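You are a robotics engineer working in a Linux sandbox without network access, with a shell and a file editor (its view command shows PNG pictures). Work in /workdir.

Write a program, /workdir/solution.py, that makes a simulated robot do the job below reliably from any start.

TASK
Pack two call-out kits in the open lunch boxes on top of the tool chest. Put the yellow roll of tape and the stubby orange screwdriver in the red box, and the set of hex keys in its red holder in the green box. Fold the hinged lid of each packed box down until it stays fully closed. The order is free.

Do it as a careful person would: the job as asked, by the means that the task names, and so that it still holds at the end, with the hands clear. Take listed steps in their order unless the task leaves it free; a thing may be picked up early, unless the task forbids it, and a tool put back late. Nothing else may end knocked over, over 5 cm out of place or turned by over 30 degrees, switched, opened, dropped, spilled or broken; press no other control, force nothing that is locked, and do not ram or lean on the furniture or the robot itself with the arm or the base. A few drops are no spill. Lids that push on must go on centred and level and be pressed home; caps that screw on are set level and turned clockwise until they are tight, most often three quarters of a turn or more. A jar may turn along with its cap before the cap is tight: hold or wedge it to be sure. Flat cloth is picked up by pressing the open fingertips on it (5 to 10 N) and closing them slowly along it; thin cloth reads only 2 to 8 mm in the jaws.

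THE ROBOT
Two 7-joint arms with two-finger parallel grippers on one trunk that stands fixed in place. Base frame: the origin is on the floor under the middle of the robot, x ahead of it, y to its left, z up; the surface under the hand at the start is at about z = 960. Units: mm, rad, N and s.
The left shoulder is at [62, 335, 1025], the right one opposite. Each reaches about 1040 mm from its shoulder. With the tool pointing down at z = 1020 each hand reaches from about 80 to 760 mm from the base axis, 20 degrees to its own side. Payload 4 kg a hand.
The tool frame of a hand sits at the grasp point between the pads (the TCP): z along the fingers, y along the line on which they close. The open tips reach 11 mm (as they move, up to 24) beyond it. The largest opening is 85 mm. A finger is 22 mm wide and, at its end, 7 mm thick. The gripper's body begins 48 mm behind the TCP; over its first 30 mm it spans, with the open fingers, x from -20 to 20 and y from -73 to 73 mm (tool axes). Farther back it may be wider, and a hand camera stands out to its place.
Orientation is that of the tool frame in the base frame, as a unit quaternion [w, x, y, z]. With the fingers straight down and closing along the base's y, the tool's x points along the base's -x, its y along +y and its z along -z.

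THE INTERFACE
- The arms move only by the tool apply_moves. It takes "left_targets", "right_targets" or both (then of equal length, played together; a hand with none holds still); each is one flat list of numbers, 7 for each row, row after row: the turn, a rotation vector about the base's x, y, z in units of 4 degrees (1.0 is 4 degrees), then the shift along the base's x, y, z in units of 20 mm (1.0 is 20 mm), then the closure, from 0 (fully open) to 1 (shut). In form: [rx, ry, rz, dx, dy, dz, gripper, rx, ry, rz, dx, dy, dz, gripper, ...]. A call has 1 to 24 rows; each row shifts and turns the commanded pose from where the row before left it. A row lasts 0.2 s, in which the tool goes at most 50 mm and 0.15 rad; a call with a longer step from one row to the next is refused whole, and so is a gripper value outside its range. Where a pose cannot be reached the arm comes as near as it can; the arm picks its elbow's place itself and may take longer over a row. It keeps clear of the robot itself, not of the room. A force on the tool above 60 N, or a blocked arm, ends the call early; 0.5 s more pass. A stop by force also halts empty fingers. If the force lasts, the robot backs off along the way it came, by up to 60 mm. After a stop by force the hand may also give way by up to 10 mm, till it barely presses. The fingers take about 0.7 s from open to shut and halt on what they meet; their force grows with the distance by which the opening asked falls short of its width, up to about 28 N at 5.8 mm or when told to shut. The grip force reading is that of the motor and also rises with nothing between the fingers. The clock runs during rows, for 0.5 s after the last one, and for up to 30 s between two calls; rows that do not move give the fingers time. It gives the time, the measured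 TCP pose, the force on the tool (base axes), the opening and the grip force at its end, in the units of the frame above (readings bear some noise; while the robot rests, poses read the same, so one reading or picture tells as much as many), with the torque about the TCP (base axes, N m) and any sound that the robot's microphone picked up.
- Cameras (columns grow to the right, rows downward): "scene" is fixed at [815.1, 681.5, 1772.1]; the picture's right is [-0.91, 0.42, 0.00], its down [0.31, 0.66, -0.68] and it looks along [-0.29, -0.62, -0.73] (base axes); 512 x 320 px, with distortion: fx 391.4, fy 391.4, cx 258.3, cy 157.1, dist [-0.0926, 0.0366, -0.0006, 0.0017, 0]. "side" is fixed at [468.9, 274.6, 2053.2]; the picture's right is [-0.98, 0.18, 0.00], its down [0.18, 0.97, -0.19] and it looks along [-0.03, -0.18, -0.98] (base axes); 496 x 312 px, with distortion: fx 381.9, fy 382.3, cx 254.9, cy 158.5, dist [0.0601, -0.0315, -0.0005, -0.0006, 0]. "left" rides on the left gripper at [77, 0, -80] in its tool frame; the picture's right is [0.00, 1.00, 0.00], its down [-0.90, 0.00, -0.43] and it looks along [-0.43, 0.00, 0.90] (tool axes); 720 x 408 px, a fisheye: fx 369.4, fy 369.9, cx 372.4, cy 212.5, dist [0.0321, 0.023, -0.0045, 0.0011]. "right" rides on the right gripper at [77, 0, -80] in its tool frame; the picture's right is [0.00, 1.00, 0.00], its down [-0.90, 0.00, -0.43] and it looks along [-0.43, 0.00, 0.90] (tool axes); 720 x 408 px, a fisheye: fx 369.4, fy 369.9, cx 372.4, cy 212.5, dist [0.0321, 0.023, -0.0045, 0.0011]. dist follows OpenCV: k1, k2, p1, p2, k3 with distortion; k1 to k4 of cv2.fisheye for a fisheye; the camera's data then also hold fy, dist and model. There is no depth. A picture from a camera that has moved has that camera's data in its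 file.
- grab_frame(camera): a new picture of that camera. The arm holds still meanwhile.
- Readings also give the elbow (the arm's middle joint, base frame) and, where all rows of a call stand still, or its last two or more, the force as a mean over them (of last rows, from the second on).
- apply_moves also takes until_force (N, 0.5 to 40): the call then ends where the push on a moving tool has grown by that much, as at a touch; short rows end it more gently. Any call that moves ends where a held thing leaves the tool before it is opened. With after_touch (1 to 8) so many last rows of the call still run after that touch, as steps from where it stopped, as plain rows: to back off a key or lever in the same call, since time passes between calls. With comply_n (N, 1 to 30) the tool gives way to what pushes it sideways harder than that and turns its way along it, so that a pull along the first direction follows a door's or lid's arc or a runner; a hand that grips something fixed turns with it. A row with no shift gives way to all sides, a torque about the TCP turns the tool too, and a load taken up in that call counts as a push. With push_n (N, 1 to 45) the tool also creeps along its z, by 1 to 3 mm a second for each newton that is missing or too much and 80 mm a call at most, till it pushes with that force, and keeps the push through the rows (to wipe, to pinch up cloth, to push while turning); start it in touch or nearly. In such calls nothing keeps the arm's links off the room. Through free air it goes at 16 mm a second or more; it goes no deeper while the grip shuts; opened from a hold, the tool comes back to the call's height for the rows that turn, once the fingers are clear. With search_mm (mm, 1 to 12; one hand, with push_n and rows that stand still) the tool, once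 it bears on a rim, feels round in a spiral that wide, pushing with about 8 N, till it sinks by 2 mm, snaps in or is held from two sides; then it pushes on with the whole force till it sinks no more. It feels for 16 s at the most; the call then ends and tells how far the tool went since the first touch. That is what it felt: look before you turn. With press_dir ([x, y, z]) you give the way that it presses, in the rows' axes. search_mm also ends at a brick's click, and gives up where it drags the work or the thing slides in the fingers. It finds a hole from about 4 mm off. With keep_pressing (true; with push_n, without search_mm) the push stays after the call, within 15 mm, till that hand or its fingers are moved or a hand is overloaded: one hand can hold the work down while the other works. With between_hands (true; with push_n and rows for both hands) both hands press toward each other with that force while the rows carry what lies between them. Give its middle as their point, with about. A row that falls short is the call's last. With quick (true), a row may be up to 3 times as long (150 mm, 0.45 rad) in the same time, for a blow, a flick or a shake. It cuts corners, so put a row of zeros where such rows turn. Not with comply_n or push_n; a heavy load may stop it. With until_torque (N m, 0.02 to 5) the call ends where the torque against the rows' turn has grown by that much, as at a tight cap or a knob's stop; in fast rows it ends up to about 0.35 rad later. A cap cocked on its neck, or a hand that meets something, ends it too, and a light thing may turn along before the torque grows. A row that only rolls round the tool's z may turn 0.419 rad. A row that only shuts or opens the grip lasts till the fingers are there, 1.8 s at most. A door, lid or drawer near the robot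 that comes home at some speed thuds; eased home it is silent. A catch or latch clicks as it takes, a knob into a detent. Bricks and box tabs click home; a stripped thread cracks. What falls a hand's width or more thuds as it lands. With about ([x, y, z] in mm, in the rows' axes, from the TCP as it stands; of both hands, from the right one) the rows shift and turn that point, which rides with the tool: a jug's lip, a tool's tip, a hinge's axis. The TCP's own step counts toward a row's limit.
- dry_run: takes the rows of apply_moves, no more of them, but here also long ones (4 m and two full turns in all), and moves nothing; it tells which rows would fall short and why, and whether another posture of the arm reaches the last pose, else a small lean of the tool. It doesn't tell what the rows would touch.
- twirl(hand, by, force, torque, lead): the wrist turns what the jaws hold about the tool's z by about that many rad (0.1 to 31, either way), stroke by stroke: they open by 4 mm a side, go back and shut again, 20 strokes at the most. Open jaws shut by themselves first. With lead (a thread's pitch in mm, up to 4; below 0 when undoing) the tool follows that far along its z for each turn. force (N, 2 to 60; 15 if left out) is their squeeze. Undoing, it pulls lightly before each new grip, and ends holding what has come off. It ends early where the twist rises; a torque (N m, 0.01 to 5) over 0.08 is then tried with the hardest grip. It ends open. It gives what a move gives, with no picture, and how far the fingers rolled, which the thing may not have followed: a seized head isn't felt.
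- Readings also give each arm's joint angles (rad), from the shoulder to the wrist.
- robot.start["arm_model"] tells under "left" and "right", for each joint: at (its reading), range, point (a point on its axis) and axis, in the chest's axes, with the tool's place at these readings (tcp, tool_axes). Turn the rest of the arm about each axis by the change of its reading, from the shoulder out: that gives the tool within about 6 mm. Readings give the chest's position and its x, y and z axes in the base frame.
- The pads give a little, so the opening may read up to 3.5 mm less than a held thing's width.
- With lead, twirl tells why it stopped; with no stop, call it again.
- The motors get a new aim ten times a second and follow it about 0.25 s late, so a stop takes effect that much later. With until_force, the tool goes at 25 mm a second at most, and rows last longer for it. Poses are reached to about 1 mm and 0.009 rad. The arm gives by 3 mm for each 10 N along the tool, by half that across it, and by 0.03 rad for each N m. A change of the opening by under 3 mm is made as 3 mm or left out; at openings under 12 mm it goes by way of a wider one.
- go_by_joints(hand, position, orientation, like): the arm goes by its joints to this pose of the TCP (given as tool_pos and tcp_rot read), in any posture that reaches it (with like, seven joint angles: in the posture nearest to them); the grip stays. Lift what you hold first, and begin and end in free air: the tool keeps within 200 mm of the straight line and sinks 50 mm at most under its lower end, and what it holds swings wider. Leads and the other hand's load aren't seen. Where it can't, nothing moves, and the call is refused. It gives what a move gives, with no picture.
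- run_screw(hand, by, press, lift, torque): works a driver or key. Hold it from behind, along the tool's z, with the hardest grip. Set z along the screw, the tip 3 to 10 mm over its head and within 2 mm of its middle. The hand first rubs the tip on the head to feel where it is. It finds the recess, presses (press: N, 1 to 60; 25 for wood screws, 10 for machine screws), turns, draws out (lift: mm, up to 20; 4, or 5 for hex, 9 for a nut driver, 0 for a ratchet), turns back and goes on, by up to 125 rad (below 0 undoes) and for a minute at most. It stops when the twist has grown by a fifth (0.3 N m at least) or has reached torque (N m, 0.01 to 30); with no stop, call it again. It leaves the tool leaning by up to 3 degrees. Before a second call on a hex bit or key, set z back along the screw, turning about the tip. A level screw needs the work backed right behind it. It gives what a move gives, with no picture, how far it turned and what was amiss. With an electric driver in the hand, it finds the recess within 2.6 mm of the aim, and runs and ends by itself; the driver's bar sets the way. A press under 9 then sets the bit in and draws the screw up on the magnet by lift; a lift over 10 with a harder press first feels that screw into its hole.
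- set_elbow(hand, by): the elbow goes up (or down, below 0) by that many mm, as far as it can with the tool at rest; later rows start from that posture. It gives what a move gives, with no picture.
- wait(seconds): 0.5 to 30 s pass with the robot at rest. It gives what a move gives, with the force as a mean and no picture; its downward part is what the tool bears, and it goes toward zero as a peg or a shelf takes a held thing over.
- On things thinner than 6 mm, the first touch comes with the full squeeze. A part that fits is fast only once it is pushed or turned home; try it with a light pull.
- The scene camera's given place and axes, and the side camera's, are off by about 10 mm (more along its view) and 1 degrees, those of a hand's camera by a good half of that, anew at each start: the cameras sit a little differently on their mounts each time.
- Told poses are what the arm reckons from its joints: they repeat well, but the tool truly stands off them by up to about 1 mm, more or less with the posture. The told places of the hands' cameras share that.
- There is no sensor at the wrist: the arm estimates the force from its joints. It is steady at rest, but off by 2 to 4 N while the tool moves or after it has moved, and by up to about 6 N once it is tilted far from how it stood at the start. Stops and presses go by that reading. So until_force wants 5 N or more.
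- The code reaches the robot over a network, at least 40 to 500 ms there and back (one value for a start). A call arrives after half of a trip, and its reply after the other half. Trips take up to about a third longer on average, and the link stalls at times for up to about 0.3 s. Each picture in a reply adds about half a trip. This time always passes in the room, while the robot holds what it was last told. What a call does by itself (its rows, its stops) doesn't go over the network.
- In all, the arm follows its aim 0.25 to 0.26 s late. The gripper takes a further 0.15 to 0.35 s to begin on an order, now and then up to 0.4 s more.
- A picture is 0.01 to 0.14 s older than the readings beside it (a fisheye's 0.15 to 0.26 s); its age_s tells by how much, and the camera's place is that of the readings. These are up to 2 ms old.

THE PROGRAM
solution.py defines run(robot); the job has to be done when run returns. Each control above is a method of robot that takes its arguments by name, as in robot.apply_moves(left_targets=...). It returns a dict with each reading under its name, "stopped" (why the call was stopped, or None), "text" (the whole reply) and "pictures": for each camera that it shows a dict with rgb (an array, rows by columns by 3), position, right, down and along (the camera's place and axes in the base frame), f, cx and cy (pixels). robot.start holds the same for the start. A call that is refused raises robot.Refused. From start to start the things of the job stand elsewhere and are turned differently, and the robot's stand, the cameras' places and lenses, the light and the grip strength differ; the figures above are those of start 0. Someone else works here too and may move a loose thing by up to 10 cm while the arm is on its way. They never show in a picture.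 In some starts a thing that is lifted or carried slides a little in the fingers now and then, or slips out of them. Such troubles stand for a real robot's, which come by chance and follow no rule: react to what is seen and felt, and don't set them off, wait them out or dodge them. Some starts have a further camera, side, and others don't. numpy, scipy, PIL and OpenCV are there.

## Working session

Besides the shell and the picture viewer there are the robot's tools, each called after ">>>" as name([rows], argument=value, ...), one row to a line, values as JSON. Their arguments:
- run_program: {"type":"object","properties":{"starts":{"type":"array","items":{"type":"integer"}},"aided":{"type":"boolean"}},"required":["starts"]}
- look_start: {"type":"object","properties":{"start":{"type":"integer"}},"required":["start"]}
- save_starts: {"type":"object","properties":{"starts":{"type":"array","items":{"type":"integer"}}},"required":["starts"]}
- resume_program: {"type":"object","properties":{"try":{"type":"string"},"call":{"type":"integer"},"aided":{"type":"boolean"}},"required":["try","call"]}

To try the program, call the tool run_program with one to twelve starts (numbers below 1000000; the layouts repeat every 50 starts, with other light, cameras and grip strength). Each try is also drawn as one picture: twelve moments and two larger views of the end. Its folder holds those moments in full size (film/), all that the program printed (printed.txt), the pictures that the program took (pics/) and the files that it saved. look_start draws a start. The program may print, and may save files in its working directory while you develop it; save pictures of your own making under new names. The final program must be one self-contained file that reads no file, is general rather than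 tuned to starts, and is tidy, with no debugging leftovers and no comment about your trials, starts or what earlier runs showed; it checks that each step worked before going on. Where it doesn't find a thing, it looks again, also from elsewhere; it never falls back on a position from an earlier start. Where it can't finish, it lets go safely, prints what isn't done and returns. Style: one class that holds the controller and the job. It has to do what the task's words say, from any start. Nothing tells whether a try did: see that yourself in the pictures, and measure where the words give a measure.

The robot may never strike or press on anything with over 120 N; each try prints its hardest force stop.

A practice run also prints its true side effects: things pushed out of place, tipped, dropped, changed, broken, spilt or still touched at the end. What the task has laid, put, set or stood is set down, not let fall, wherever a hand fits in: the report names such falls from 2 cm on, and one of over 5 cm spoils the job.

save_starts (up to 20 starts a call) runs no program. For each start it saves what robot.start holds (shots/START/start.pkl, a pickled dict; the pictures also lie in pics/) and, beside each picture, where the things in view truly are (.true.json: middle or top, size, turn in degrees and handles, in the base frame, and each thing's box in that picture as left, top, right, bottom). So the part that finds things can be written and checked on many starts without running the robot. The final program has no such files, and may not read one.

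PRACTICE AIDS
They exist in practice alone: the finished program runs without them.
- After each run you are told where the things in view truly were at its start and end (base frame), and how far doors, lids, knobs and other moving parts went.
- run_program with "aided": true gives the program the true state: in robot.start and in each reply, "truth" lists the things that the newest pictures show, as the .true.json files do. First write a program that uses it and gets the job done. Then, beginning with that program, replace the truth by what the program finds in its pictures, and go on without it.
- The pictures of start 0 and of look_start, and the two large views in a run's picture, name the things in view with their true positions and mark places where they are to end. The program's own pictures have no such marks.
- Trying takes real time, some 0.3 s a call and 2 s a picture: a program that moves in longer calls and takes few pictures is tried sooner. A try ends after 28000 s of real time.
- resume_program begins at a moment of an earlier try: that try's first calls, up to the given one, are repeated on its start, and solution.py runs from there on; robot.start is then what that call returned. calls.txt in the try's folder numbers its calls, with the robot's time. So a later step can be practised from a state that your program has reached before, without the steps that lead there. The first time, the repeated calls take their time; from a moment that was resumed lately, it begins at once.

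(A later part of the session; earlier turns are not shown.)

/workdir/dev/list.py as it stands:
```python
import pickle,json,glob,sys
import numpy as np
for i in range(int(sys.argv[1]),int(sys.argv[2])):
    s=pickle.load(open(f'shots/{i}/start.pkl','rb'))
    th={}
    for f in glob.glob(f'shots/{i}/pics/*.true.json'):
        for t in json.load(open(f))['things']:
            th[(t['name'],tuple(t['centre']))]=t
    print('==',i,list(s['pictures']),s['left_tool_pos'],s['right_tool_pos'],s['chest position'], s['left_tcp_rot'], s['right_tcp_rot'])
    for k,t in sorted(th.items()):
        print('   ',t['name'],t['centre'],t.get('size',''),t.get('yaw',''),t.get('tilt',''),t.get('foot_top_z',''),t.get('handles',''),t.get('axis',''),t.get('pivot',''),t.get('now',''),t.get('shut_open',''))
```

```bash
cd /workdir; python3 dev/list.py 20 35 | cut -c1-170; cat > dev/mont.py <<'E'
import pickle,sys,cv2,numpy as np
cam=sys.argv[1]; ids=list(map(int,sys.argv[3:])); nc=int(sys.argv[2])
ims=[]
for i in ids:
    s=pickle.load(open(f'shots/{i}/start.pkl','rb'))
    if cam not in s['pictures']: continue
    im=s['pictures'][cam]['rgb'][:,:,::-1].copy()
    cv2.putText(im,str(i),(5,20),0,0.7,(0,255,255),2)
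    ims.append(im)
h=max(i.shape[0] for i in ims); w=max(i.shape[1] for i in ims)
nr=(len(ims)+nc-1)//nc
M=np.zeros((nr*h,nc*w,3),np.uint8)
for k,im in enumerate(ims):
    M[k//nc*h:k//nc*h+im.shape[0],k%nc*w:k%nc*w+im.shape[1]]=im
cv2.imwrite(f'/tmp/m_{cam}.png',M)
E
python3 dev/mont.py scene 4 $(seq 0 15); python3 dev/mont.py left 3 $(seq 0 8)
```

```text
== 20 ['scene', 'right', 'left', 'side'] [330.1, 181.2, 1254.8] [354.4, -125.1, 1255.0] [0.0, -0.0, 1024.8] [0.0, 0.0, 1.0, 0.0] [0.0, -0.001, 1.0, 0.0]
    hex key set [520.0, -200.0, 974.0] [105.0, 36.0, 28.0] -101.0 0 [960.0, 988.0]     
    insulating tape [635.0, 84.0, 969.0] [62.0, 62.0, 19.0] 13.0 0 [960.0, 979.0]     
    lunch box [716.0, -206.0, 981.0] [210.0, 138.0, 43.0] -8.0 0 [960.0, 1003.0]     
    lunch box [721.0, 261.0, 981.0] [210.0, 138.0, 43.0] 92.0 0 [960.0, 1003.0]     
    lunch box lid [609.0, 258.0, 1070.0]     [[607.0, 258.0, 1141.0]] [0.03, -1.0, 0.0] [650.0, 259.0, 1004.0] 105.0 [0.0, 105.0]
    second lunch box lid [731.0, -95.0, 1070.0]     [[731.0, -93.0, 1141.0]] [-0.99, 0.14, 0.0] [726.0, -136.0, 1004.0] 105.0 [0.0, 105.0]
    stubby screwdriver [522.0, -12.0, 976.0] [95.0, 36.0, 33.0] 38.0 0 [960.0, 993.0] [[501.0, -28.0, 976.0]]    
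== 21 ['scene', 'right', 'left', 'side'] [345.0, 150.0, 1255.3] [357.2, -119.1, 1255.6] [0.0, -0.1, 1024.7] [0.0, 0.0, 1.0, 0.0] [0.0, -0.001, 1.0, 0.002]
    hex key set [453.0, -147.0, 974.0] [105.0, 36.0, 28.0] 145.0 0 [960.0, 988.0]     
    insulating tape [497.0, 152.0, 969.0] [62.0, 62.0, 19.0] 127.0 0 [960.0, 979.0]     
    lunch box [683.0, 239.0, 981.0] [210.0, 138.0, 43.0] 20.0 0 [960.0, 1003.0]     
    lunch box [714.0, -216.0, 981.0] [210.0, 138.0, 43.0] -102.0 0 [960.0, 1003.0]     
    lunch box lid [645.0, 344.0, 1070.0]     [[645.0, 346.0, 1141.0]] [-0.94, -0.34, 0.0] [659.0, 306.0, 1004.0] 105.0 [0.0, 105.0]
    second lunch box lid [823.0, -239.0, 1070.0]     [[825.0, -239.0, 1141.0]] [0.2, 0.98, 0.0] [783.0, -230.0, 1004.0] 105.0 [0.0, 105.0]
    stubby screwdriver [476.0, 2.0, 976.0] [95.0, 36.0, 33.0] -14.0 0 [960.0, 993.0] [[451.0, 8.0, 976.0]]    
    top tool chest drawer [511.0, 0.0, 872.0]     [[348.0, 0.0, 912.0]] [-1.0, 0.0, 0.0]  0.0 [0.0, 375.0]
== 22 ['scene', 'right', 'left', 'side'] [342.2, 155.4, 1255.0] [353.3, -129.3, 1255.2] [-0.1, 0.1, 1024.8] [-0.001, 0.001, 1.0, 0.0] [0.0, 0.0, 1.0, 0.0]
    hex key set [537.0, -278.0, 974.0] [105.0, 36.0, 28.0] -93.0 0 [960.0, 988.0]     
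    insulating tape [511.0, 48.0, 969.0] [62.0, 62.0, 19.0] 45.0 0 [960.0, 979.0]     
    lunch box [697.0, 178.0, 981.0] [210.0, 138.0, 43.0] 27.0 0 [960.0, 1003.0]     
    lunch box [712.0, -200.0, 981.0] [210.0, 138.0, 43.0] -108.0 0 [960.0, 1003.0]     
    lunch box lid [646.0, 277.0, 1070.0]     [[645.0, 279.0, 1141.0]] [-0.89, -0.45, 0.0] [665.0, 241.0, 1004.0] 105.0 [0.0, 105.0]
    second lunch box lid [818.0, -235.0, 1070.0]     [[820.0, -235.0, 1141.0]] [0.31, 0.95, 0.0] [779.0, -222.0, 1004.0] 105.0 [0.0, 105.0]
    stubby screwdriver [484.0, -248.0, 976.0] [95.0, 36.0, 33.0] 93.0 0 [960.0, 993.0] [[485.0, -274.0, 976.0]]    
== 23 ['scene', 'right', 'left', 'side'] [353.4, 128.6, 1255.7] [345.8, -148.1, 1255.6] [0.1, -0.1, 1024.7] [0.001, 0.0, 1.0, 0.0] [0.0, 0.0, 1.0, 0.0]
    hex key set [418.0, -182.0, 974.0] [105.0, 36.0, 28.0] 77.0 0 [960.0, 988.0]     
    insulating tape [644.0, -88.0, 969.0] [62.0, 62.0, 19.0] -123.0 0 [960.0, 979.0]     
    lunch box [523.0, 147.0, 981.0] [210.0, 138.0, 43.0] -174.0 0 [960.0, 1003.0]     
    lunch box [674.0, -284.0, 981.0] [210.0, 138.0, 43.0] -17.0 0 [960.0, 1003.0]     
    lunch box lid [535.0, 36.0, 1070.0]     [[536.0, 34.0, 1141.0]] [0.99, 0.11, 0.0] [531.0, 76.0, 1004.0] 105.0 [0.0, 105.0]
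    second lunch box lid [707.0, -177.0, 1070.0]     [[707.0, -175.0, 1141.0]] [-0.96, 0.29, 0.0] [695.0, -216.0, 1004.0] 105.0 [0.0, 105.0]
    stubby screwdriver [503.0, -20.0, 976.0] [95.0, 36.0, 33.0] 41.0 0 [960.0, 993.0] [[484.0, -37.0, 976.0]]    
    top tool chest drawer [511.0, -50.0, 872.0]     [[348.0, -50.0, 912.0]] [-1.0, 0.0, 0.0]  0.0 [0.0, 375.0]
== 24 ['scene', 'right', 'left', 'side'] [354.1, 127.5, 1255.3] [354.6, -126.7, 1275.4] [0.1, 0.1, 1024.6] [0.0, 0.0, 1.0, 0.0] [0.003, 0.001, 1.0, 0.002]
    hex key set [547.0, -13.0, 974.0] [105.0, 36.0, 28.0] -29.0 0 [960.0, 988.0]     
    insulating tape [431.0, 0.0, 969.0] [62.0, 62.0, 19.0] -145.0 0 [960.0, 979.0]     
    lunch box [626.0, -217.0, 981.0] [210.0, 138.0, 43.0] -66.0 0 [960.0, 1003.0]     
    lunch box [642.0, 228.0, 981.0] [210.0, 138.0, 43.0] 85.0 0 [960.0, 1003.0]     
    lunch box lid [531.0, 237.0, 1070.0]     [[529.0, 237.0, 1141.0]] [-0.08, -1.0, 0.0] [571.0, 234.0, 1004.0] 105.0 [0.0, 105.0]
    second lunch box lid [728.0, -171.0, 1070.0]     [[730.0, -170.0, 1141.0]] [-0.41, 0.91, 0.0] [691.0, -188.0, 1004.0] 105.0 [0.0, 105.0]
    stubby screwdriver [696.0, 45.0, 976.0] [95.0, 36.0, 33.0] 0.0 0 [960.0, 993.0] [[670.0, 45.0, 976.0]]    
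    top tool chest drawer [511.0, 0.0, 872.0]     [[348.0, 0.0, 912.0]] [-1.0, 0.0, 0.0]  0.0 [0.0, 375.0]
== 25 ['scene', 'right', 'left', 'side'] [361.9, 103.1, 1255.3] [342.1, -156.8, 1255.9] [-0.1, 0.3, 1025.0] [0.0, 0.0, 1.0, 0.0] [0.001, 0.0, 1.0, 0.001]
    hex key set [454.0, -220.0, 974.0] [105.0, 36.0, 28.0] 105.0 0 [960.0, 988.0]     
    insulating tape [451.0, 159.0, 969.0] [62.0, 62.0, 19.0] -52.0 0 [960.0, 979.0]     
    lunch box [620.0, -271.0, 981.0] [210.0, 138.0, 43.0] -3.0 0 [960.0, 1003.0]     
    lunch box [718.0, 99.0, 981.0] [210.0, 138.0, 43.0] -26.0 0 [960.0, 1003.0]     
    lunch box lid [766.0, 200.0, 1070.0]     [[767.0, 201.0, 1141.0]] [-0.9, 0.43, 0.0] [749.0, 163.0, 1004.0] 105.0 [0.0, 105.0]
    second lunch box lid [627.0, -160.0, 1070.0]     [[627.0, -158.0, 1141.0]] [-1.0, 0.06, 0.0] [624.0, -200.0, 1004.0] 105.0 [0.0, 105.0]
    stubby screwdriver [507.0, -81.0, 976.0] [95.0, 36.0, 33.0] 29.0 0 [960.0, 993.0] [[484.0, -94.0, 976.0]]    
    top tool chest drawer [511.0, -50.0, 872.0]     [[348.0, -50.0, 912.0]] [-1.0, 0.0, 0.0]  0.0 [0.0, 375.0]
== 26 ['scene', 'right', 'left', 'side'] [308.3, 215.2, 1254.8] [366.2, -86.2, 1255.4] [0.1, -0.0, 1024.8] [-0.001, 0.001, 1.0, 0.0] [0.001, 0.0, 1.0, 0.0]
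    hex key set [448.0, -111.0, 974.0] [105.0, 36.0, 28.0] 95.0 0 [960.0, 988.0]     
    insulating tape [540.0, 337.0, 969.0] [62.0, 62.0, 19.0] -85.0 0 [960.0, 979.0]     
    lunch box [710.0, -93.0, 981.0] [210.0, 138.0, 43.0] 3.0 0 [960.0, 1003.0]     
    lunch box [715.0, 269.0, 981.0] [210.0, 138.0, 43.0] -32.0 0 [960.0, 1003.0]     
    lunch box lid [775.0, 363.0, 1070.0]     [[776.0, 365.0, 1141.0]] [-0.85, 0.53, 0.0] [753.0, 329.0, 1004.0] 105.0 [0.0, 105.0]
    second lunch box lid [704.0, 19.0, 1070.0]     [[704.0, 20.0, 1141.0]] [-1.0, -0.05, 0.0] [706.0, -22.0, 1004.0] 105.0 [0.0, 105.0]
    stubby screwdriver [692.0, 90.0, 976.0] [95.0, 36.0, 33.0] 74.0 0 [960.0, 993.0] [[685.0, 65.0, 976.0]]    
    top tool chest drawer [511.0, 50.0, 872.0]     [[348.0, 50.0, 912.0]] [-1.0, 0.0, 0.0]  0.0 [0.0, 375.0]
== 27 ['scene', 'right', 'left', 'side'] [345.5, 149.7, 1255.4] [342.4, -155.9, 1255.6] [0.0, -0.1, 1024.8] [0.0, 0.0, 1.0, 0.0] [0.001, -0.001, 1.0, 0.0]
    hex key set [485.0, -172.0, 974.0] [105.0, 36.0, 28.0] 56.0 0 [960.0, 988.0]     
    insulating tape [534.0, 149.0, 969.0] [62.0, 62.0, 19.0] 12.0 0 [960.0, 979.0]     
    lunch box [700.0, -197.0, 981.0] [210.0, 138.0, 43.0] 180.0 0 [960.0, 1003.0]     
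    lunch box [740.0, 223.0, 981.0] [210.0, 138.0, 43.0] -136.0 0 [960.0, 1003.0]     
    lunch box lid [818.0, 143.0, 1070.0]     [[819.0, 141.0, 1141.0]] [0.72, 0.7, 0.0] [790.0, 172.0, 1004.0] 105.0 [0.0, 105.0]
    second lunch box lid [700.0, -309.0, 1070.0]     [[700.0, -311.0, 1141.0]] [1.0, 0.0, 0.0] [700.0, -268.0, 1004.0] 105.0 [0.0, 105.0]
    stubby screwdriver [537.0, 38.0, 976.0] [95.0, 36.0, 33.0] 53.0 0 [960.0, 993.0] [[521.0, 17.0, 976.0]]    
== 28 ['scene', 'right', 'left', 'side'] [339.0, 162.3, 1255.2] [342.8, -154.9, 1255.1] [-0.1, -0.1, 1024.7] [-0.001, -0.001, 1.0, 0.0] [0.0, 0.0, 1.0, -0.001]
    hex key set [507.0, -28.0, 974.0] [105.0, 36.0, 28.0] -29.0 0 [960.0, 988.0]     
    insulating tape [586.0, 196.0, 969.0] [62.0, 62.0, 19.0] -82.0 0 [960.0, 979.0]     
    lunch box [629.0, -246.0, 981.0] [210.0, 138.0, 43.0] -117.0 0 [960.0, 1003.0]     
    lunch box [758.0, 192.0, 981.0] [210.0, 138.0, 43.0] -164.0 0 [960.0, 1003.0]     
    lunch box lid [788.0, 84.0, 1070.0]     [[789.0, 82.0, 1141.0]] [0.96, 0.27, 0.0] [777.0, 124.0, 1004.0] 105.0 [0.0, 105.0]
    second lunch box lid [728.0, -297.0, 1070.0]     [[730.0, -298.0, 1141.0]] [0.46, 0.89, 0.0] [692.0, -278.0, 1004.0] 105.0 [0.0, 105.0]
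    stubby screwdriver [560.0, 101.0, 976.0] [95.0, 36.0, 33.0] -151.0 0 [960.0, 993.0] [[583.0, 113.0, 976.0]]    
== 29 ['scene', 'right', 'left', 'side'] [330.3, 180.3, 1255.5] [349.5, -138.6, 1255.5] [0.1, -0.1, 1024.7] [0.001, 0.0, 1.0, 0.0] [0.0, 0.001, 1.0, 0.001]
    hex key set [512.0, -215.0, 974.0] [105.0, 36.0, 28.0] 11.0 0 [960.0, 988.0]     
    insulating tape [419.0, 80.0, 969.0] [62.0, 62.0, 19.0] 18.0 0 [960.0, 979.0]     
    lunch box [642.0, 213.0, 981.0] [210.0, 138.0, 43.0] -124.0 0 [960.0, 1003.0]     
    lunch box [717.0, -170.0, 981.0] [210.0, 138.0, 43.0] 180.0 0 [960.0, 1003.0]     
    lunch box lid [735.0, 151.0, 1070.0]     [[737.0, 150.0, 1141.0]] [0.56, 0.83, 0.0] [701.0, 173.0, 1004.0] 105.0 [0.0, 105.0]
    second lunch box lid [717.0, -282.0, 1070.0]     [[717.0, -284.0, 1141.0]] [1.0, 0.0, 0.0] [717.0, -241.0, 1004.0] 105.0 [0.0, 105.0]
    stubby screwdriver [547.0, -19.0, 976.0] [95.0, 36.0, 33.0] 34.0 0 [960.0, 993.0] [[525.0, -34.0, 976.0]]    
    top tool chest drawer [511.0, 0.0, 872.0]     [[348.0, 0.0, 912.0]] [-1.0, 0.0, 0.0]  0.0 [0.0, 375.0]
== 30 ['scene', 'right', 'left', 'side'] [342.7, 155.1, 1255.1] [365.2, -89.8, 1255.2] [-0.0, 0.2, 1024.8] [0.0, 0.0, 1.0, 0.0] [0.0, 0.0, 1.0, 0.0]
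    hex key set [384.0, -131.0, 974.0] [105.0, 36.0, 28.0] 126.0 0 [960.0, 988.0]     
    insulating tape [381.0, 305.0, 969.0] [62.0, 62.0, 19.0] 75.0 0 [960.0, 979.0]     
    lunch box [649.0, -192.0, 981.0] [210.0, 138.0, 43.0] -3.0 0 [960.0, 1003.0]     
    lunch box [671.0, 234.0, 981.0] [210.0, 138.0, 43.0] -40.0 0 [960.0, 1003.0]     
    lunch box lid [743.0, 319.0, 1070.0]     [[745.0, 321.0, 1141.0]] [-0.76, 0.65, 0.0] [717.0, 288.0, 1004.0] 105.0 [0.0, 105.0]
    second lunch box lid [655.0, -81.0, 1070.0]     [[656.0, -79.0, 1141.0]] [-1.0, 0.06, 0.0] [653.0, -121.0, 1004.0] 105.0 [0.0, 105.0]
    stubby screwdriver [388.0, 131.0, 976.0] [95.0, 36.0, 33.0] -54.0 0 [960.0, 993.0] [[373.0, 152.0, 976.0]]    
    top tool chest drawer [461.0, 50.0, 872.0]     [[298.0, 50.0, 912.0]] [-1.0, 0.0, 0.0]  0.0 [0.0, 375.0]
    wheel socket [680.0, -42.0, 980.0] [27.0, 27.0, 40.0] -90.0 0 [960.0, 1000.0]     
== 31 ['scene', 'right', 'left', 'side'] [320.6, 196.8, 1255.1] [360.8, -107.4, 1254.9] [-0.1, -0.0, 1024.7] [-0.001, 0.0, 1.0, 0.001] [-0.001, 0.001, 1.0, -0.001]
    hex key set [494.0, -110.0, 974.0] [105.0, 36.0, 28.0] -84.0 0 [960.0, 988.0]     
    insulating tape [625.0, 201.0, 969.0] [62.0, 62.0, 19.0] -91.0 0 [960.0, 979.0]     
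    lunch box [700.0, -166.0, 981.0] [210.0, 138.0, 43.0] -32.0 0 [960.0, 1003.0]     
    lunch box [773.0, 192.0, 981.0] [210.0, 138.0, 43.0] -111.0 0 [960.0, 1003.0]     
    lunch box lid [877.0, 151.0, 1070.0]     [[879.0, 151.0, 1141.0]] [0.36, 0.93, 0.0] [839.0, 166.0, 1004.0] 105.0 [0.0, 105.0]
    second lunch box lid [759.0, -71.0, 1070.0]     [[760.0, -70.0, 1141.0]] [-0.85, 0.53, 0.0] [738.0, -106.0, 1004.0] 105.0 [0.0, 105.0]
    stubby screwdriver [482.0, 184.0, 976.0] [95.0, 36.0, 33.0] 36.0 0 [960.0, 993.0] [[461.0, 169.0, 976.0]]    
    top tool chest drawer [561.0, 0.0, 872.0]     [[398.0, 0.0, 912.0]] [-1.0, 0.0, 0.0]  0.0 [0.0, 375.0]
== 32 ['scene', 'right', 'left', 'side'] [343.6, 152.1, 1255.0] [338.0, -165.8, 1255.0] [0.0, 0.0, 1024.9] [-0.001, 0.0, 1.0, 0.0] [0.0, 0.0, 1.0, 0.0]
    hex key set [439.0, -180.0, 974.0] [105.0, 36.0, 28.0] 101.0 0 [960.0, 988.0]     
    insulating tape [483.0, 225.0, 969.0] [62.0, 62.0, 19.0] 16.0 0 [960.0, 979.0]     
    lunch box [598.0, -210.0, 981.0] [210.0, 138.0, 43.0] -92.0 0 [960.0, 1003.0]     
    lunch box [688.0, 192.0, 981.0] [210.0, 138.0, 43.0] -165.0 0 [960.0, 1003.0]     
    lunch box lid [718.0, 84.0, 1070.0]     [[718.0, 82.0, 1141.0]] [0.96, 0.27, 0.0] [707.0, 123.0, 1004.0] 105.0 [0.0, 105.0]
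    second lunch box lid [710.0, -213.0, 1070.0]     [[712.0, -214.0, 1141.0]] [0.03, 1.0, 0.0] [669.0, -212.0, 1004.0] 105.0 [0.0, 105.0]
    stubby screwdriver [485.0, -29.0, 976.0] [95.0, 36.0, 33.0] -4.0 0 [960.0, 993.0] [[459.0, -27.0, 976.0]]    
    top tool chest drawer [511.0, 0.0, 872.0]     [[348.0, 0.0, 912.0]] [-1.0, 0.0, 0.0]  0.0 [0.0, 375.0]
== 33 ['scene', 'right', 'left', 'side'] [346.4, 147.9, 1255.3] [349.5, -139.3, 1255.7] [-0.0, -0.0, 1024.7] [0.0, -0.001, 1.0, 0.0] [0.001, 0.001, 1.0, 0.0]
    hex key set [428.0, -95.0, 974.0] [105.0, 36.0, 28.0] 20.0 0 [960.0, 988.0]     
    insulating tape [421.0, 13.0, 969.0] [62.0, 62.0, 19.0] 96.0 0 [960.0, 979.0]     
    lunch box [609.0, -194.0, 981.0] [210.0, 138.0, 43.0] -114.0 0 [960.0, 1003.0]     
    lunch box [619.0, 223.0, 981.0] [210.0, 138.0, 43.0] 27.0 0 [960.0, 1003.0]     
    lunch box lid [568.0, 323.0, 1070.0]     [[568.0, 324.0, 1141.0]] [-0.89, -0.45, 0.0] [587.0, 286.0, 1004.0] 105.0 [0.0, 105.0]
    second lunch box lid [711.0, -239.0, 1070.0]     [[713.0, -240.0, 1141.0]] [0.4, 0.91, 0.0] [674.0, -223.0, 1004.0] 105.0 [0.0, 105.0]
    stubby screwdriver [522.0, 15.0, 976.0] [95.0, 36.0, 33.0] -107.0 0 [960.0, 993.0] [[530.0, 40.0, 976.0]]    
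    top tool chest drawer [461.0, 0.0, 872.0]     [[298.0, 0.0, 912.0]] [-1.0, 0.0, 0.0]  0.0 [0.0, 375.0]
== 34 ['scene', 'right', 'left', 'side'] [331.9, 176.6, 1255.4] [361.0, -105.5, 1255.5] [0.1, 0.0, 1024.9] [0.001, 0.0, 1.0, -0.001] [0.0, 0.0, 1.0, 0.0]
    hex key set [449.0, -264.0, 974.0] [105.0, 36.0, 28.0] -114.0 0 [960.0, 988.0]     
    insulating tape [487.0, 212.0, 969.0] [62.0, 62.0, 19.0] 154.0 0 [960.0, 979.0]     
    lunch box [634.0, -103.0, 981.0] [210.0, 138.0, 43.0] -171.0 0 [960.0, 1003.0]     
    lunch box [656.0, 210.0, 981.0] [210.0, 138.0, 43.0] 110.0 0 [960.0, 1003.0]     
    lunch box lid [551.0, 171.0, 1070.0]     [[549.0, 171.0, 1141.0]] [0.35, -0.94, 0.0] [589.0, 185.0, 1004.0] 105.0 [0.0, 105.0]
    second lunch box lid [652.0, -213.0, 1070.0]     [[652.0, -215.0, 1141.0]] [0.99, 0.16, 0.0] [645.0, -173.0, 1004.0] 105.0 [0.0, 105.0]
    stubby screwdriver [441.0, 50.0, 976.0] [95.0, 36.0, 33.0] 54.0 0 [960.0, 993.0] [[426.0, 29.0, 976.0]]    
    top tool chest drawer [511.0, 0.0, 872.0]     [[348.0, 0.0, 912.0]] [-1.0, 0.0, 0.0]  0.0 [0.0, 375.0]
```

View /tmp/m_scene.png

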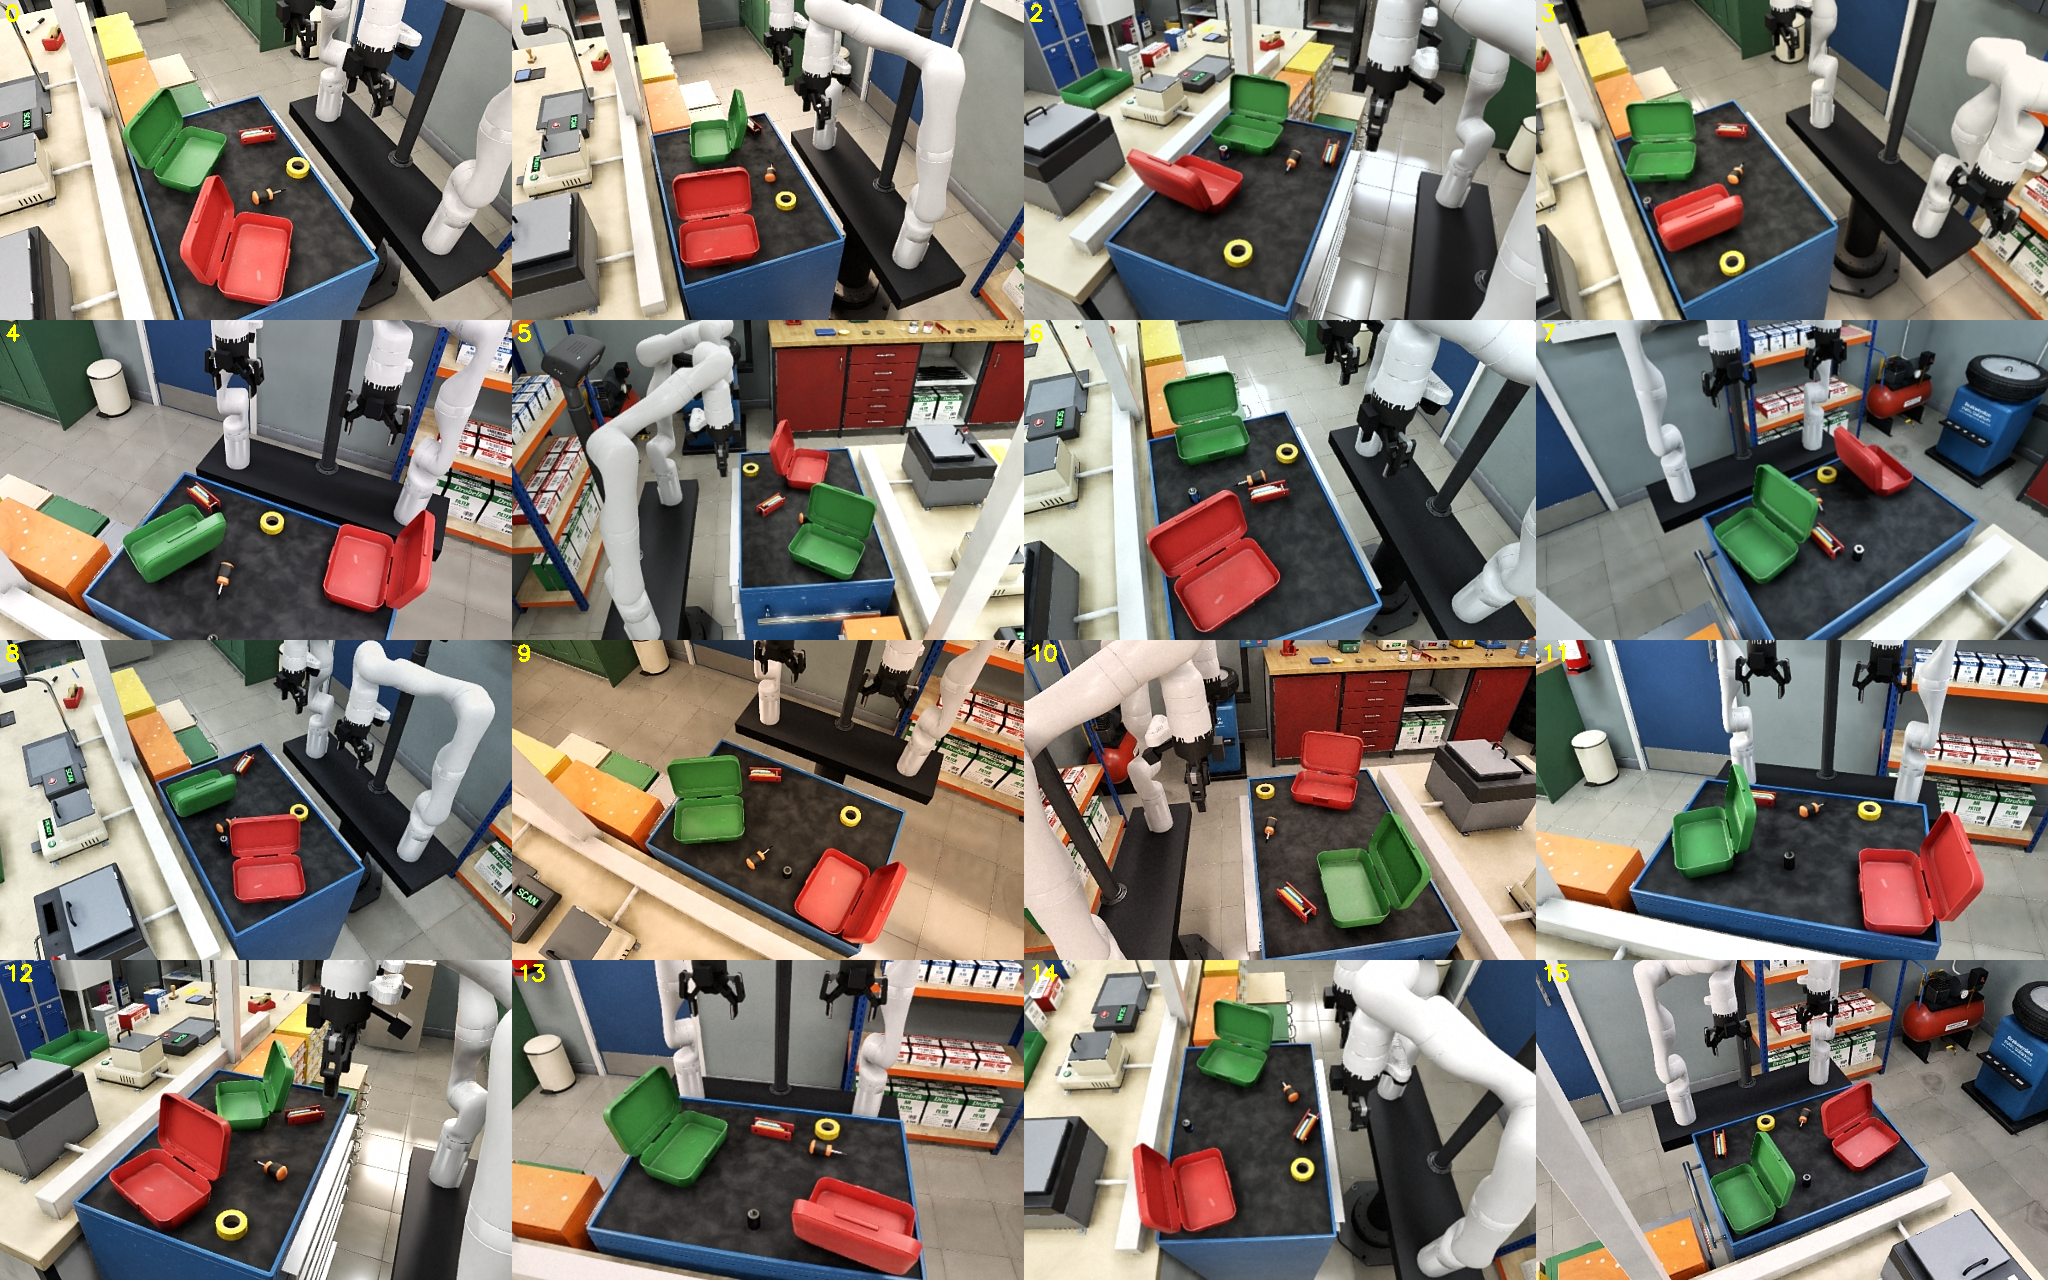

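View /tmp/m_left.png

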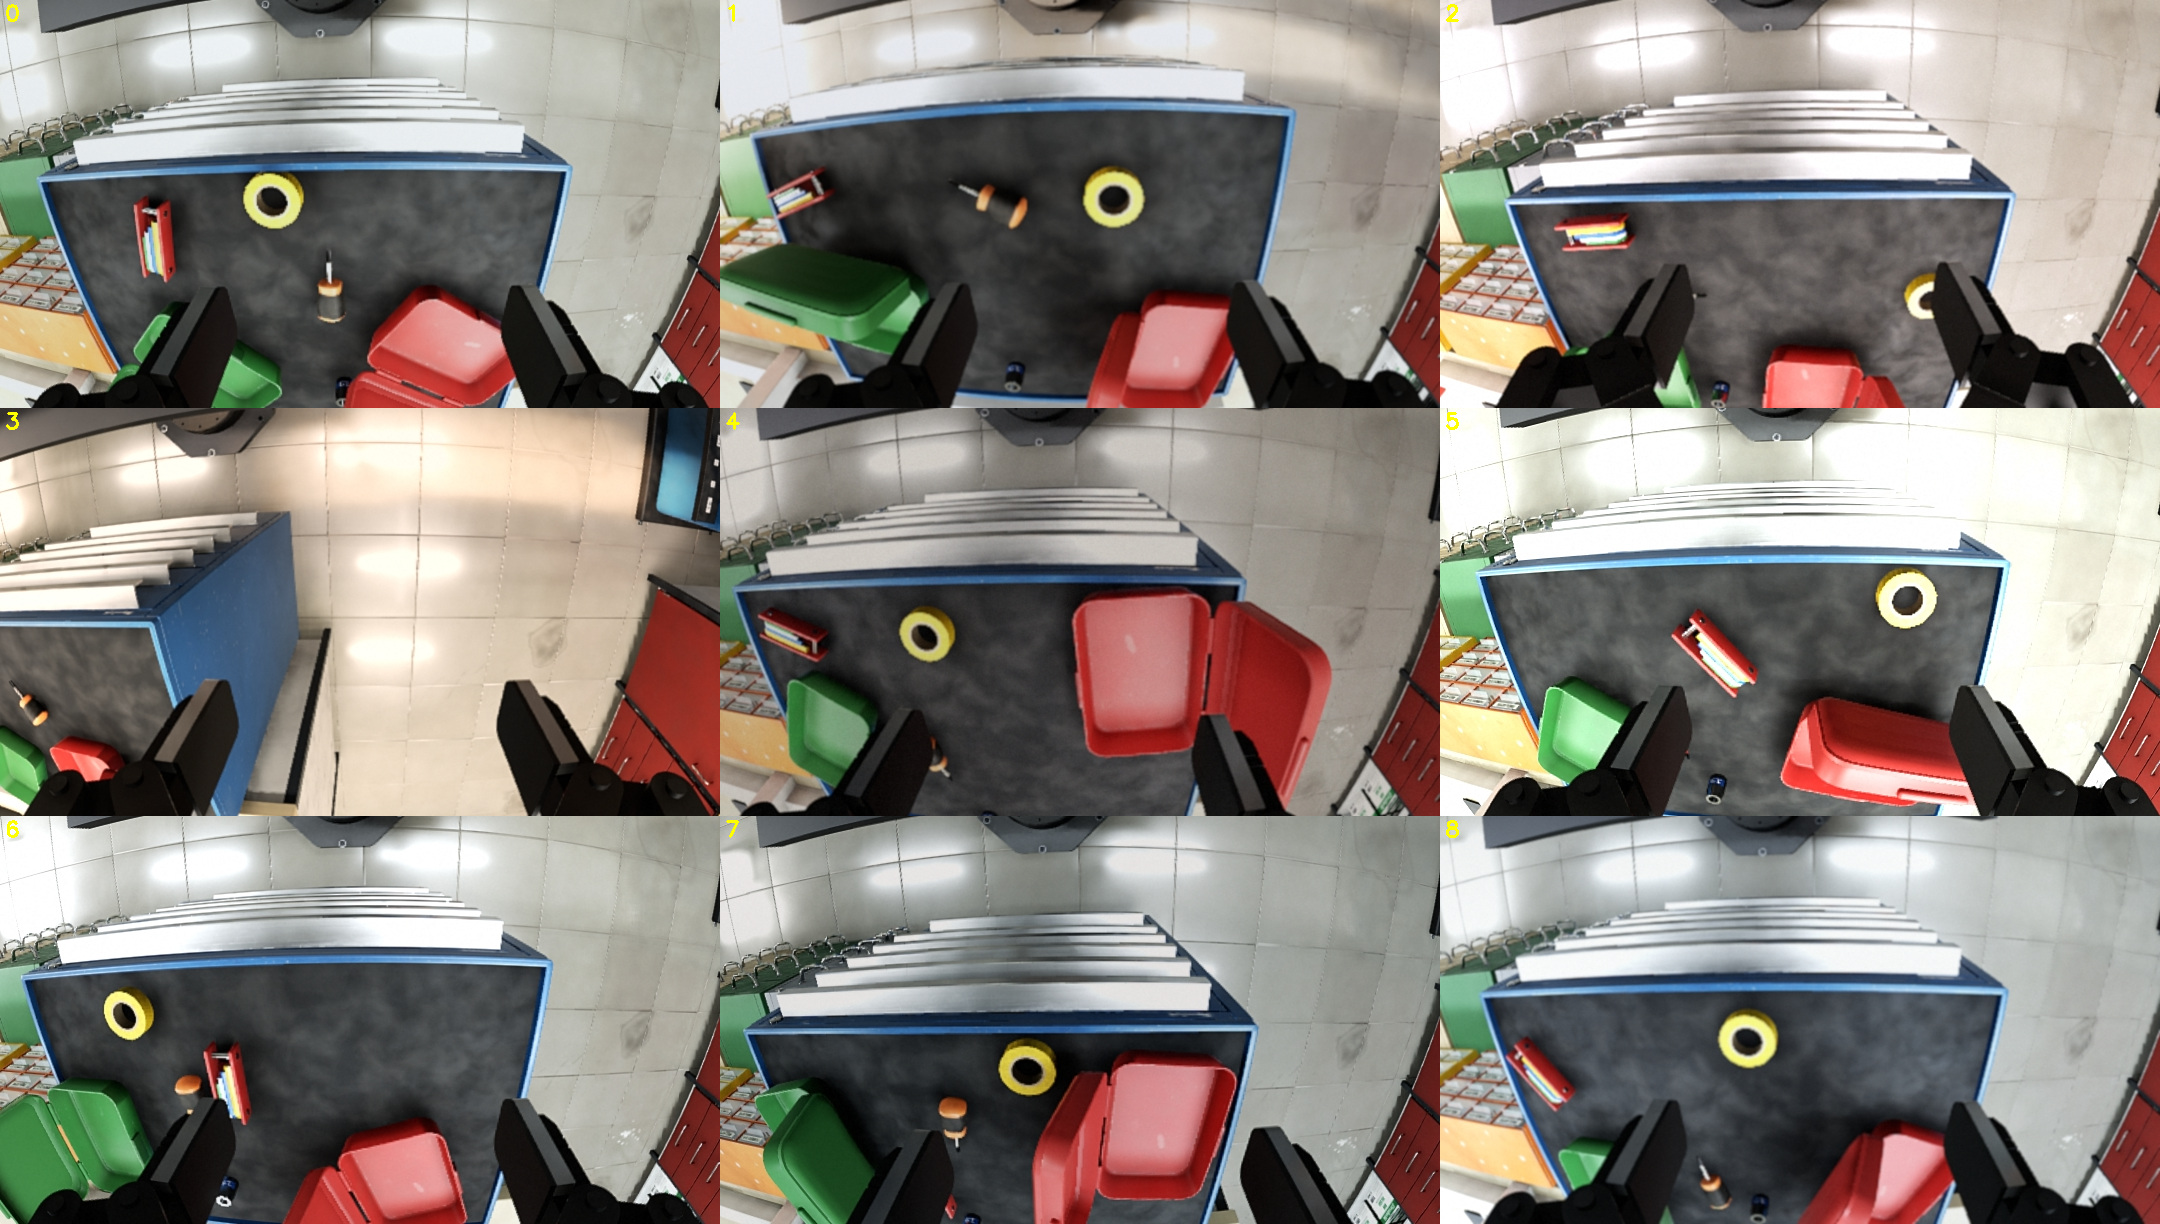

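```bash
cd /workdir; cat > dev/lib.py <<'E'
import numpy as np, cv2, pickle, json
from scipy.spatial.transform import Rotation as Rot
def qR(q): return Rot.from_quat([q[1],q[2],q[3],q[0]]).as_matrix()
def Rq(R):
    q=Rot.from_matrix(R).as_quat(); return [float(q[3]),float(q[0]),float(q[1]),float(q[2])]
def rv(v): return Rot.from_rotvec(v).as_matrix()
def unit(v): v=np.array(v,float); return v/np.linalg.norm(v)
def frame(z,x):
    z=unit(z); x=np.array(x,float); x=unit(x-z*(x@z)); return np.c_[x,np.cross(z,x),z]
CAMP=np.array([77,0,-80.]); CAMR=np.array([[0,1,0],[-0.9026,0,-0.4306],[-0.4306,0,0.9026]]).T
def camR(c): return np.c_[c['right'],c['down'],c['along']]
def project(c,P):
    X=(np.atleast_2d(P)-np.array(c['position']))@camR(c)
    K=np.array([[c['f'],0,c['cx']],[0,c['fy'],c['cy']],[0,0,1]])
    if c['model']=='fisheye':
        r=np.hypot(X[:,0],X[:,1]); th=np.arctan2(r,X[:,2]); k=c['dist']
        td=th*(1+k[0]*th**2+k[1]*th**4+k[2]*th**6+k[3]*th**8)
        s=td/np.maximum(r,1e-9)
        return np.c_[c['f']*X[:,0]*s+c['cx'],c['fy']*X[:,1]*s+c['cy']]
    return cv2.projectPoints(X,np.zeros(3),np.zeros(3),K,np.array(c['dist'],float))[0][:,0]
def rays(c,uv):
    uv=np.atleast_2d(uv).astype(float)
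    K=np.array([[c['f'],0,c['cx']],[0,c['fy'],c['cy']],[0,0,1]])
    if c['model']=='fisheye':
        x=(uv[:,0]-c['cx'])/c['f']; y=(uv[:,1]-c['cy'])/c['fy']; td=np.hypot(x,y); th=td.copy(); k=c['dist']
        for _ in range(8): th=td/(1+k[0]*th**2+k[1]*th**4+k[2]*th**6+k[3]*th**8)
        s=np.sin(th)/np.maximum(td,1e-9); X=np.c_[x*s,y*s,np.cos(th)]
    else:
        n=cv2.undistortPoints(uv[:,None],K,np.array(c['dist'],float))[:,0]; X=np.c_[n,np.ones(len(n))]; X/=np.linalg.norm(X,axis=1)[:,None]
    return X@camR(c).T
class Bot:
    def __init__(s,robot):
        s.r=robot; s.last=robot.start; s.grip={'left':0.,'right':0.}; s.shots=[]
    def pose(s,h): return np.array(s.last[h+'_tool_pos']),qR(s.last[h+'_tcp_rot'])
    def rows(s,h,p,R,g=None,step=40,ang=0.13,p0=None,R0=None):
        if p0 is None: p0,R0=s.pose(h)
        if g is None: g=s.grip[h]
        d=np.array(p)-p0; w=Rot.from_matrix(R@R0.T).as_rotvec()
        n=int(max(1,np.ceil(np.linalg.norm(d)/step),np.ceil(np.linalg.norm(w)/ang)))
        return [list(np.degrees(w)/4/n)+list(d/20/n)+[g]]*n
    def play(s,h,rows,**k):
        for i in range(0,len(rows),24):
            s.last=s.r.apply_moves(**{h+'_targets':[float(x) for r in rows[i:i+24] for x in r]},**k)
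            s.grip[h]=rows[i:i+24][-1][6]
            if s.last['stopped']: print('STOP',s.last['stopped']); break
        return s.last
    def move(s,h,p,R,g=None,step=40,**k):
        s.play(h,s.rows(h,p,R,g,step),**k)
        a,b=s.pose(h); print(h,'at',a,'err',np.round(a-p,1),round(np.linalg.norm(Rot.from_matrix(b@R.T).as_rotvec()),3),'F',s.last[h+'_contact_force'],'q',s.last[h+'_joint angles'],'t',s.last['t'])
    def joints(s,h,p,R,like=None):
        k={} if like is None else {'like':[float(x) for x in like]}
        try: s.last=s.r.go_by_joints(hand=h,position=[float(x) for x in p],orientation=Rq(R),**k)
        except s.r.Refused as e: print('refused',e); return False
        a,b=s.pose(h); print(h,'J at',a,'err',np.round(a-p,1),round(np.linalg.norm(Rot.from_matrix(b@R.T).as_rotvec()),3),'q',s.last[h+'_joint angles'],'t',s.last['t'], s.last['stopped'])
        return True
    def shot(s,cam):
        o=s.r.grab_frame(camera=cam); c=o['pictures'][cam]; s.shots.append({'cam':cam,'pic':c,'read':{k:v for k,v in s.last.items() if k!='pictures'},'o':{k:v for k,v in o.items() if k!='pictures'}}); return c
def lookpose(campos,target,down):
    z=unit(np.array(target,float)-campos); y=np.array(down,float); y=unit(y-z*(y@z)); C=np.c_[np.cross(y,z),y,z]
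    R=C@CAMR.T; R=Rot.from_matrix(R).as_matrix(); return np.array(campos,float)-R@CAMP,R
E
cat > solution.py <<'E'
import sys; sys.path.insert(0,'/workdir/dev')
from lib import *
def run(robot):
    b=Bot(robot)
    print(robot.start['truth'])
    print([m for m in dir(robot) if not m.startswith('_')])
    D=frame([0,0,-1],[-1,0,0])
    b.move('left',[450,250,1330],D)
    print(b.last['text']); print(b.last.keys(), b.last['pictures'].keys())
    b.shot('left'); print(b.shots[-1]['o'])
    b.move('left',[620,280,1230],D); b.shot('left')
    for cp in ([450,400,1200],[450,150,1250],[550,480,1100]):
        p,R=lookpose(np.array(cp,float),[670,250,1030],[0,0,1] )
        o=robot.dry_run(left_targets=[float(x) for x in b.rows('left',p,R,step=1e4,ang=10)[0]]); print(p,o['text'])
        p,R=lookpose(np.array(cp,float),[670,250,1030],[0,0,-1] )
        o=robot.dry_run(left_targets=[float(x) for x in b.rows('left',p,R,step=1e4,ang=10)[0]]); print(p,o)
    pickle.dump(b.shots,open('shots1.pkl','wb'))
E
```

```text
(no output)
```

>>> run_program(starts=[0], aided=true)

```text
start 0: the program ran to its end; ended at 7 s after 10 calls; force stops 0; side effects: none; picture: runs/003_start0/film.png
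truly, at the start (base frame, mm): insulating tape middle [419.0, 58.0, 969.0], turned -31.0 degrees; lunch box middle [638.0, 273.0, 981.0], turned -125.0 degrees; stubby screwdriver middle [531.0, 113.0, 976.0], turned -180.0 degrees; lunch box lid middle [730.0, 209.0, 1070.0], turned to 105.0 degrees (shut 0.0, open 105.0); hex key set middle [470.0, -104.0, 974.0], turned 169.0 degrees; lunch box middle [679.0, -81.0, 981.0], turned -134.0 degrees; second lunch box lid middle [760.0, -158.0, 1070.0], turned to 105.0 degrees (shut 0.0, open 105.0); top tool chest drawer middle [511.0, 50.0, 872.0], slid to 0.0 (shut 0.0, open 375.0)
truly, at the end (base frame, mm): insulating tape middle [419.0, 58.0, 969.0], turned -31.0 degrees; lunch box middle [638.0, 273.0, 981.0], turned -125.0 degrees; stubby screwdriver middle [531.0, 113.0, 976.0], turned -180.0 degrees; lunch box lid middle [730.0, 209.0, 1070.0], turned to 105.0 degrees (shut 0.0, open 105.0); hex key set middle [470.0, -104.0, 974.0], turned 169.0 degrees; lunch box middle [679.0, -81.0, 981.0], turned -134.0 degrees; second lunch box lid middle [760.0, -158.0, 1070.0], turned to 105.0 degrees (shut 0.0, open 105.0); wheel socket middle [730.0, 121.0, 980.0], turned -90.0 degrees; top tool chest drawer middle [511.0, 50.0, 872.0], slid to 0.0 (shut 0.0, open 375.0)
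truly, parts that move: lunch box lid turns from 0 (shut) to 105 (open) degrees: 105 at the start, 105 to 105 on the way, 105 at the end; second lunch box lid turns from 0 (shut) to 105 (open) degrees: 105 at the start, 105 to 105 on the way, 105 at the end; top tool chest drawer slides from 0 (shut) to 375 (open) mm: 0 at the start, 0 to 0 on the way, 0 at the end
foot_top_z': [960.0, 1003.0]}, {'name': 'second lunch box lid', 'centre': [760.0, -158.0, 1070.0], 'handles': [[761.0, -160.0, 1141.0]], 'moves': 'turns', 'axis': [0.69, 0.72, 0.0], 'pivot': [730.0, -130.0, 1004.0], 'now': 105.0, 'shut_open': [0.0, 105.0]}, {'name': 'wheel socket', 'centre': [730.0, 121.0, 980.0], 'size': [27.0, 27.0, 40.0], 'yaw': -90.0, 'tilt': 0, 'foot_top_z': [960.0, 1000.0]}, {'name': 'top tool chest drawer', 'centre': [511.0, 50.0, 872.0], 'handles': [[348.0, 50.0, 912.0]], 'moves': 'slides', 'axis': [-1.0, 0.0, 0.0], 'now': 0.0, 'shut_open': [0.0, 375.0]}], 'pictures': {}}
[ 601.27629691  381.72043092 1106.39278317] left hand would fall short: row 1 (row 1: joint 6, 7 at its end (1 is at the shoulder); short by 55.0 mm and 0.314 rad; another posture of the arm reaches the last pose)
[ 592.82883892  397.91139207 1038.71255426] {'stopped': None, 'text': 'every row is in reach', 'every row is in reach': '', 'truth': [{'name': 'insulating tape', 'centre': [419.0, 58.0, 969.0], 'size': [62.0, 62.0, 19.0], 'yaw': -31.0, 'tilt': 0, 'foot_top_z': [960.0, 979.0]}, {'name': 'lunch box', 'centre': [638.0, 273.0, 981.0], 'size': [210.0, 138.0, 43.0], 'yaw': -125.0, 'tilt': 0, 'foot_top_z': [960.0, 1003.0]}, {'name': 'stubby screwdriver', 'centre': [531.0, 113.0, 976.0], 'size': [95.0, 36.0, 33.0], 'yaw': -180.0, 'tilt': 0, 'foot_top_z': [960.0, 993.0], 'handles': [[557.0, 113.0, 976.0]]}, {'name':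 'lunch box lid', 'centre': [730.0, 209.0, 1070.0], 'handles': [[731.0, 208.0, 1141.0]], 'moves': 'turns', 'axis': [0.57, 0.82, 0.0], 'pivot': [696.0, 232.0, 1004.0], 'now': 105.0, 'shut_open': [0.0, 105.0]}, {'name': 'hex key set', 'centre': [470.0, -104.0, 974.0], 'size': [105.0, 36.0, 28.0], 'yaw': 169.0, 'tilt': 0, 'foot_top_z': [960.0, 988.0]}, {'name': 'lunch box', 'centre': [679.0, -81.0, 981.0], 'size': [210.0, 138.0, 43.0], 'yaw': -134.0, 'tilt': 0, 'foot_top_z': [960.0, 1003.0]}, {'name': 'second lunch box lid', 'centre': [760.0, -158.0, 1070.0], 'handles': [[761.0, -160.0, 1141.0]], 'moves': 'turns', 'axis': [0.69, 0.72, 0.0], 'pivot': [730.0, -130.0, 1004.0], 'now': 105.0, 'shut_open': [0.0, 105.0]}, {'name': 'wheel socket', 'centre': [730.0, 121.0, 980.0], 'size': [27.0, 27.0, 40.0], 'yaw': -90.0, 'tilt': 0, 'foot_top_z': [960.0, 1000.0]}, {'name': 'top tool chest drawer', 'centre': [511.0, 50.0, 872.0], 'handles': [[348.0, 50.0, 912.0]], 'moves': 'slides', 'axis': [-1.0, 0.0, 0.0], 'now': 0.0, 'shut_open': [0.0, 375.0]}], 'pictures': {}}
```

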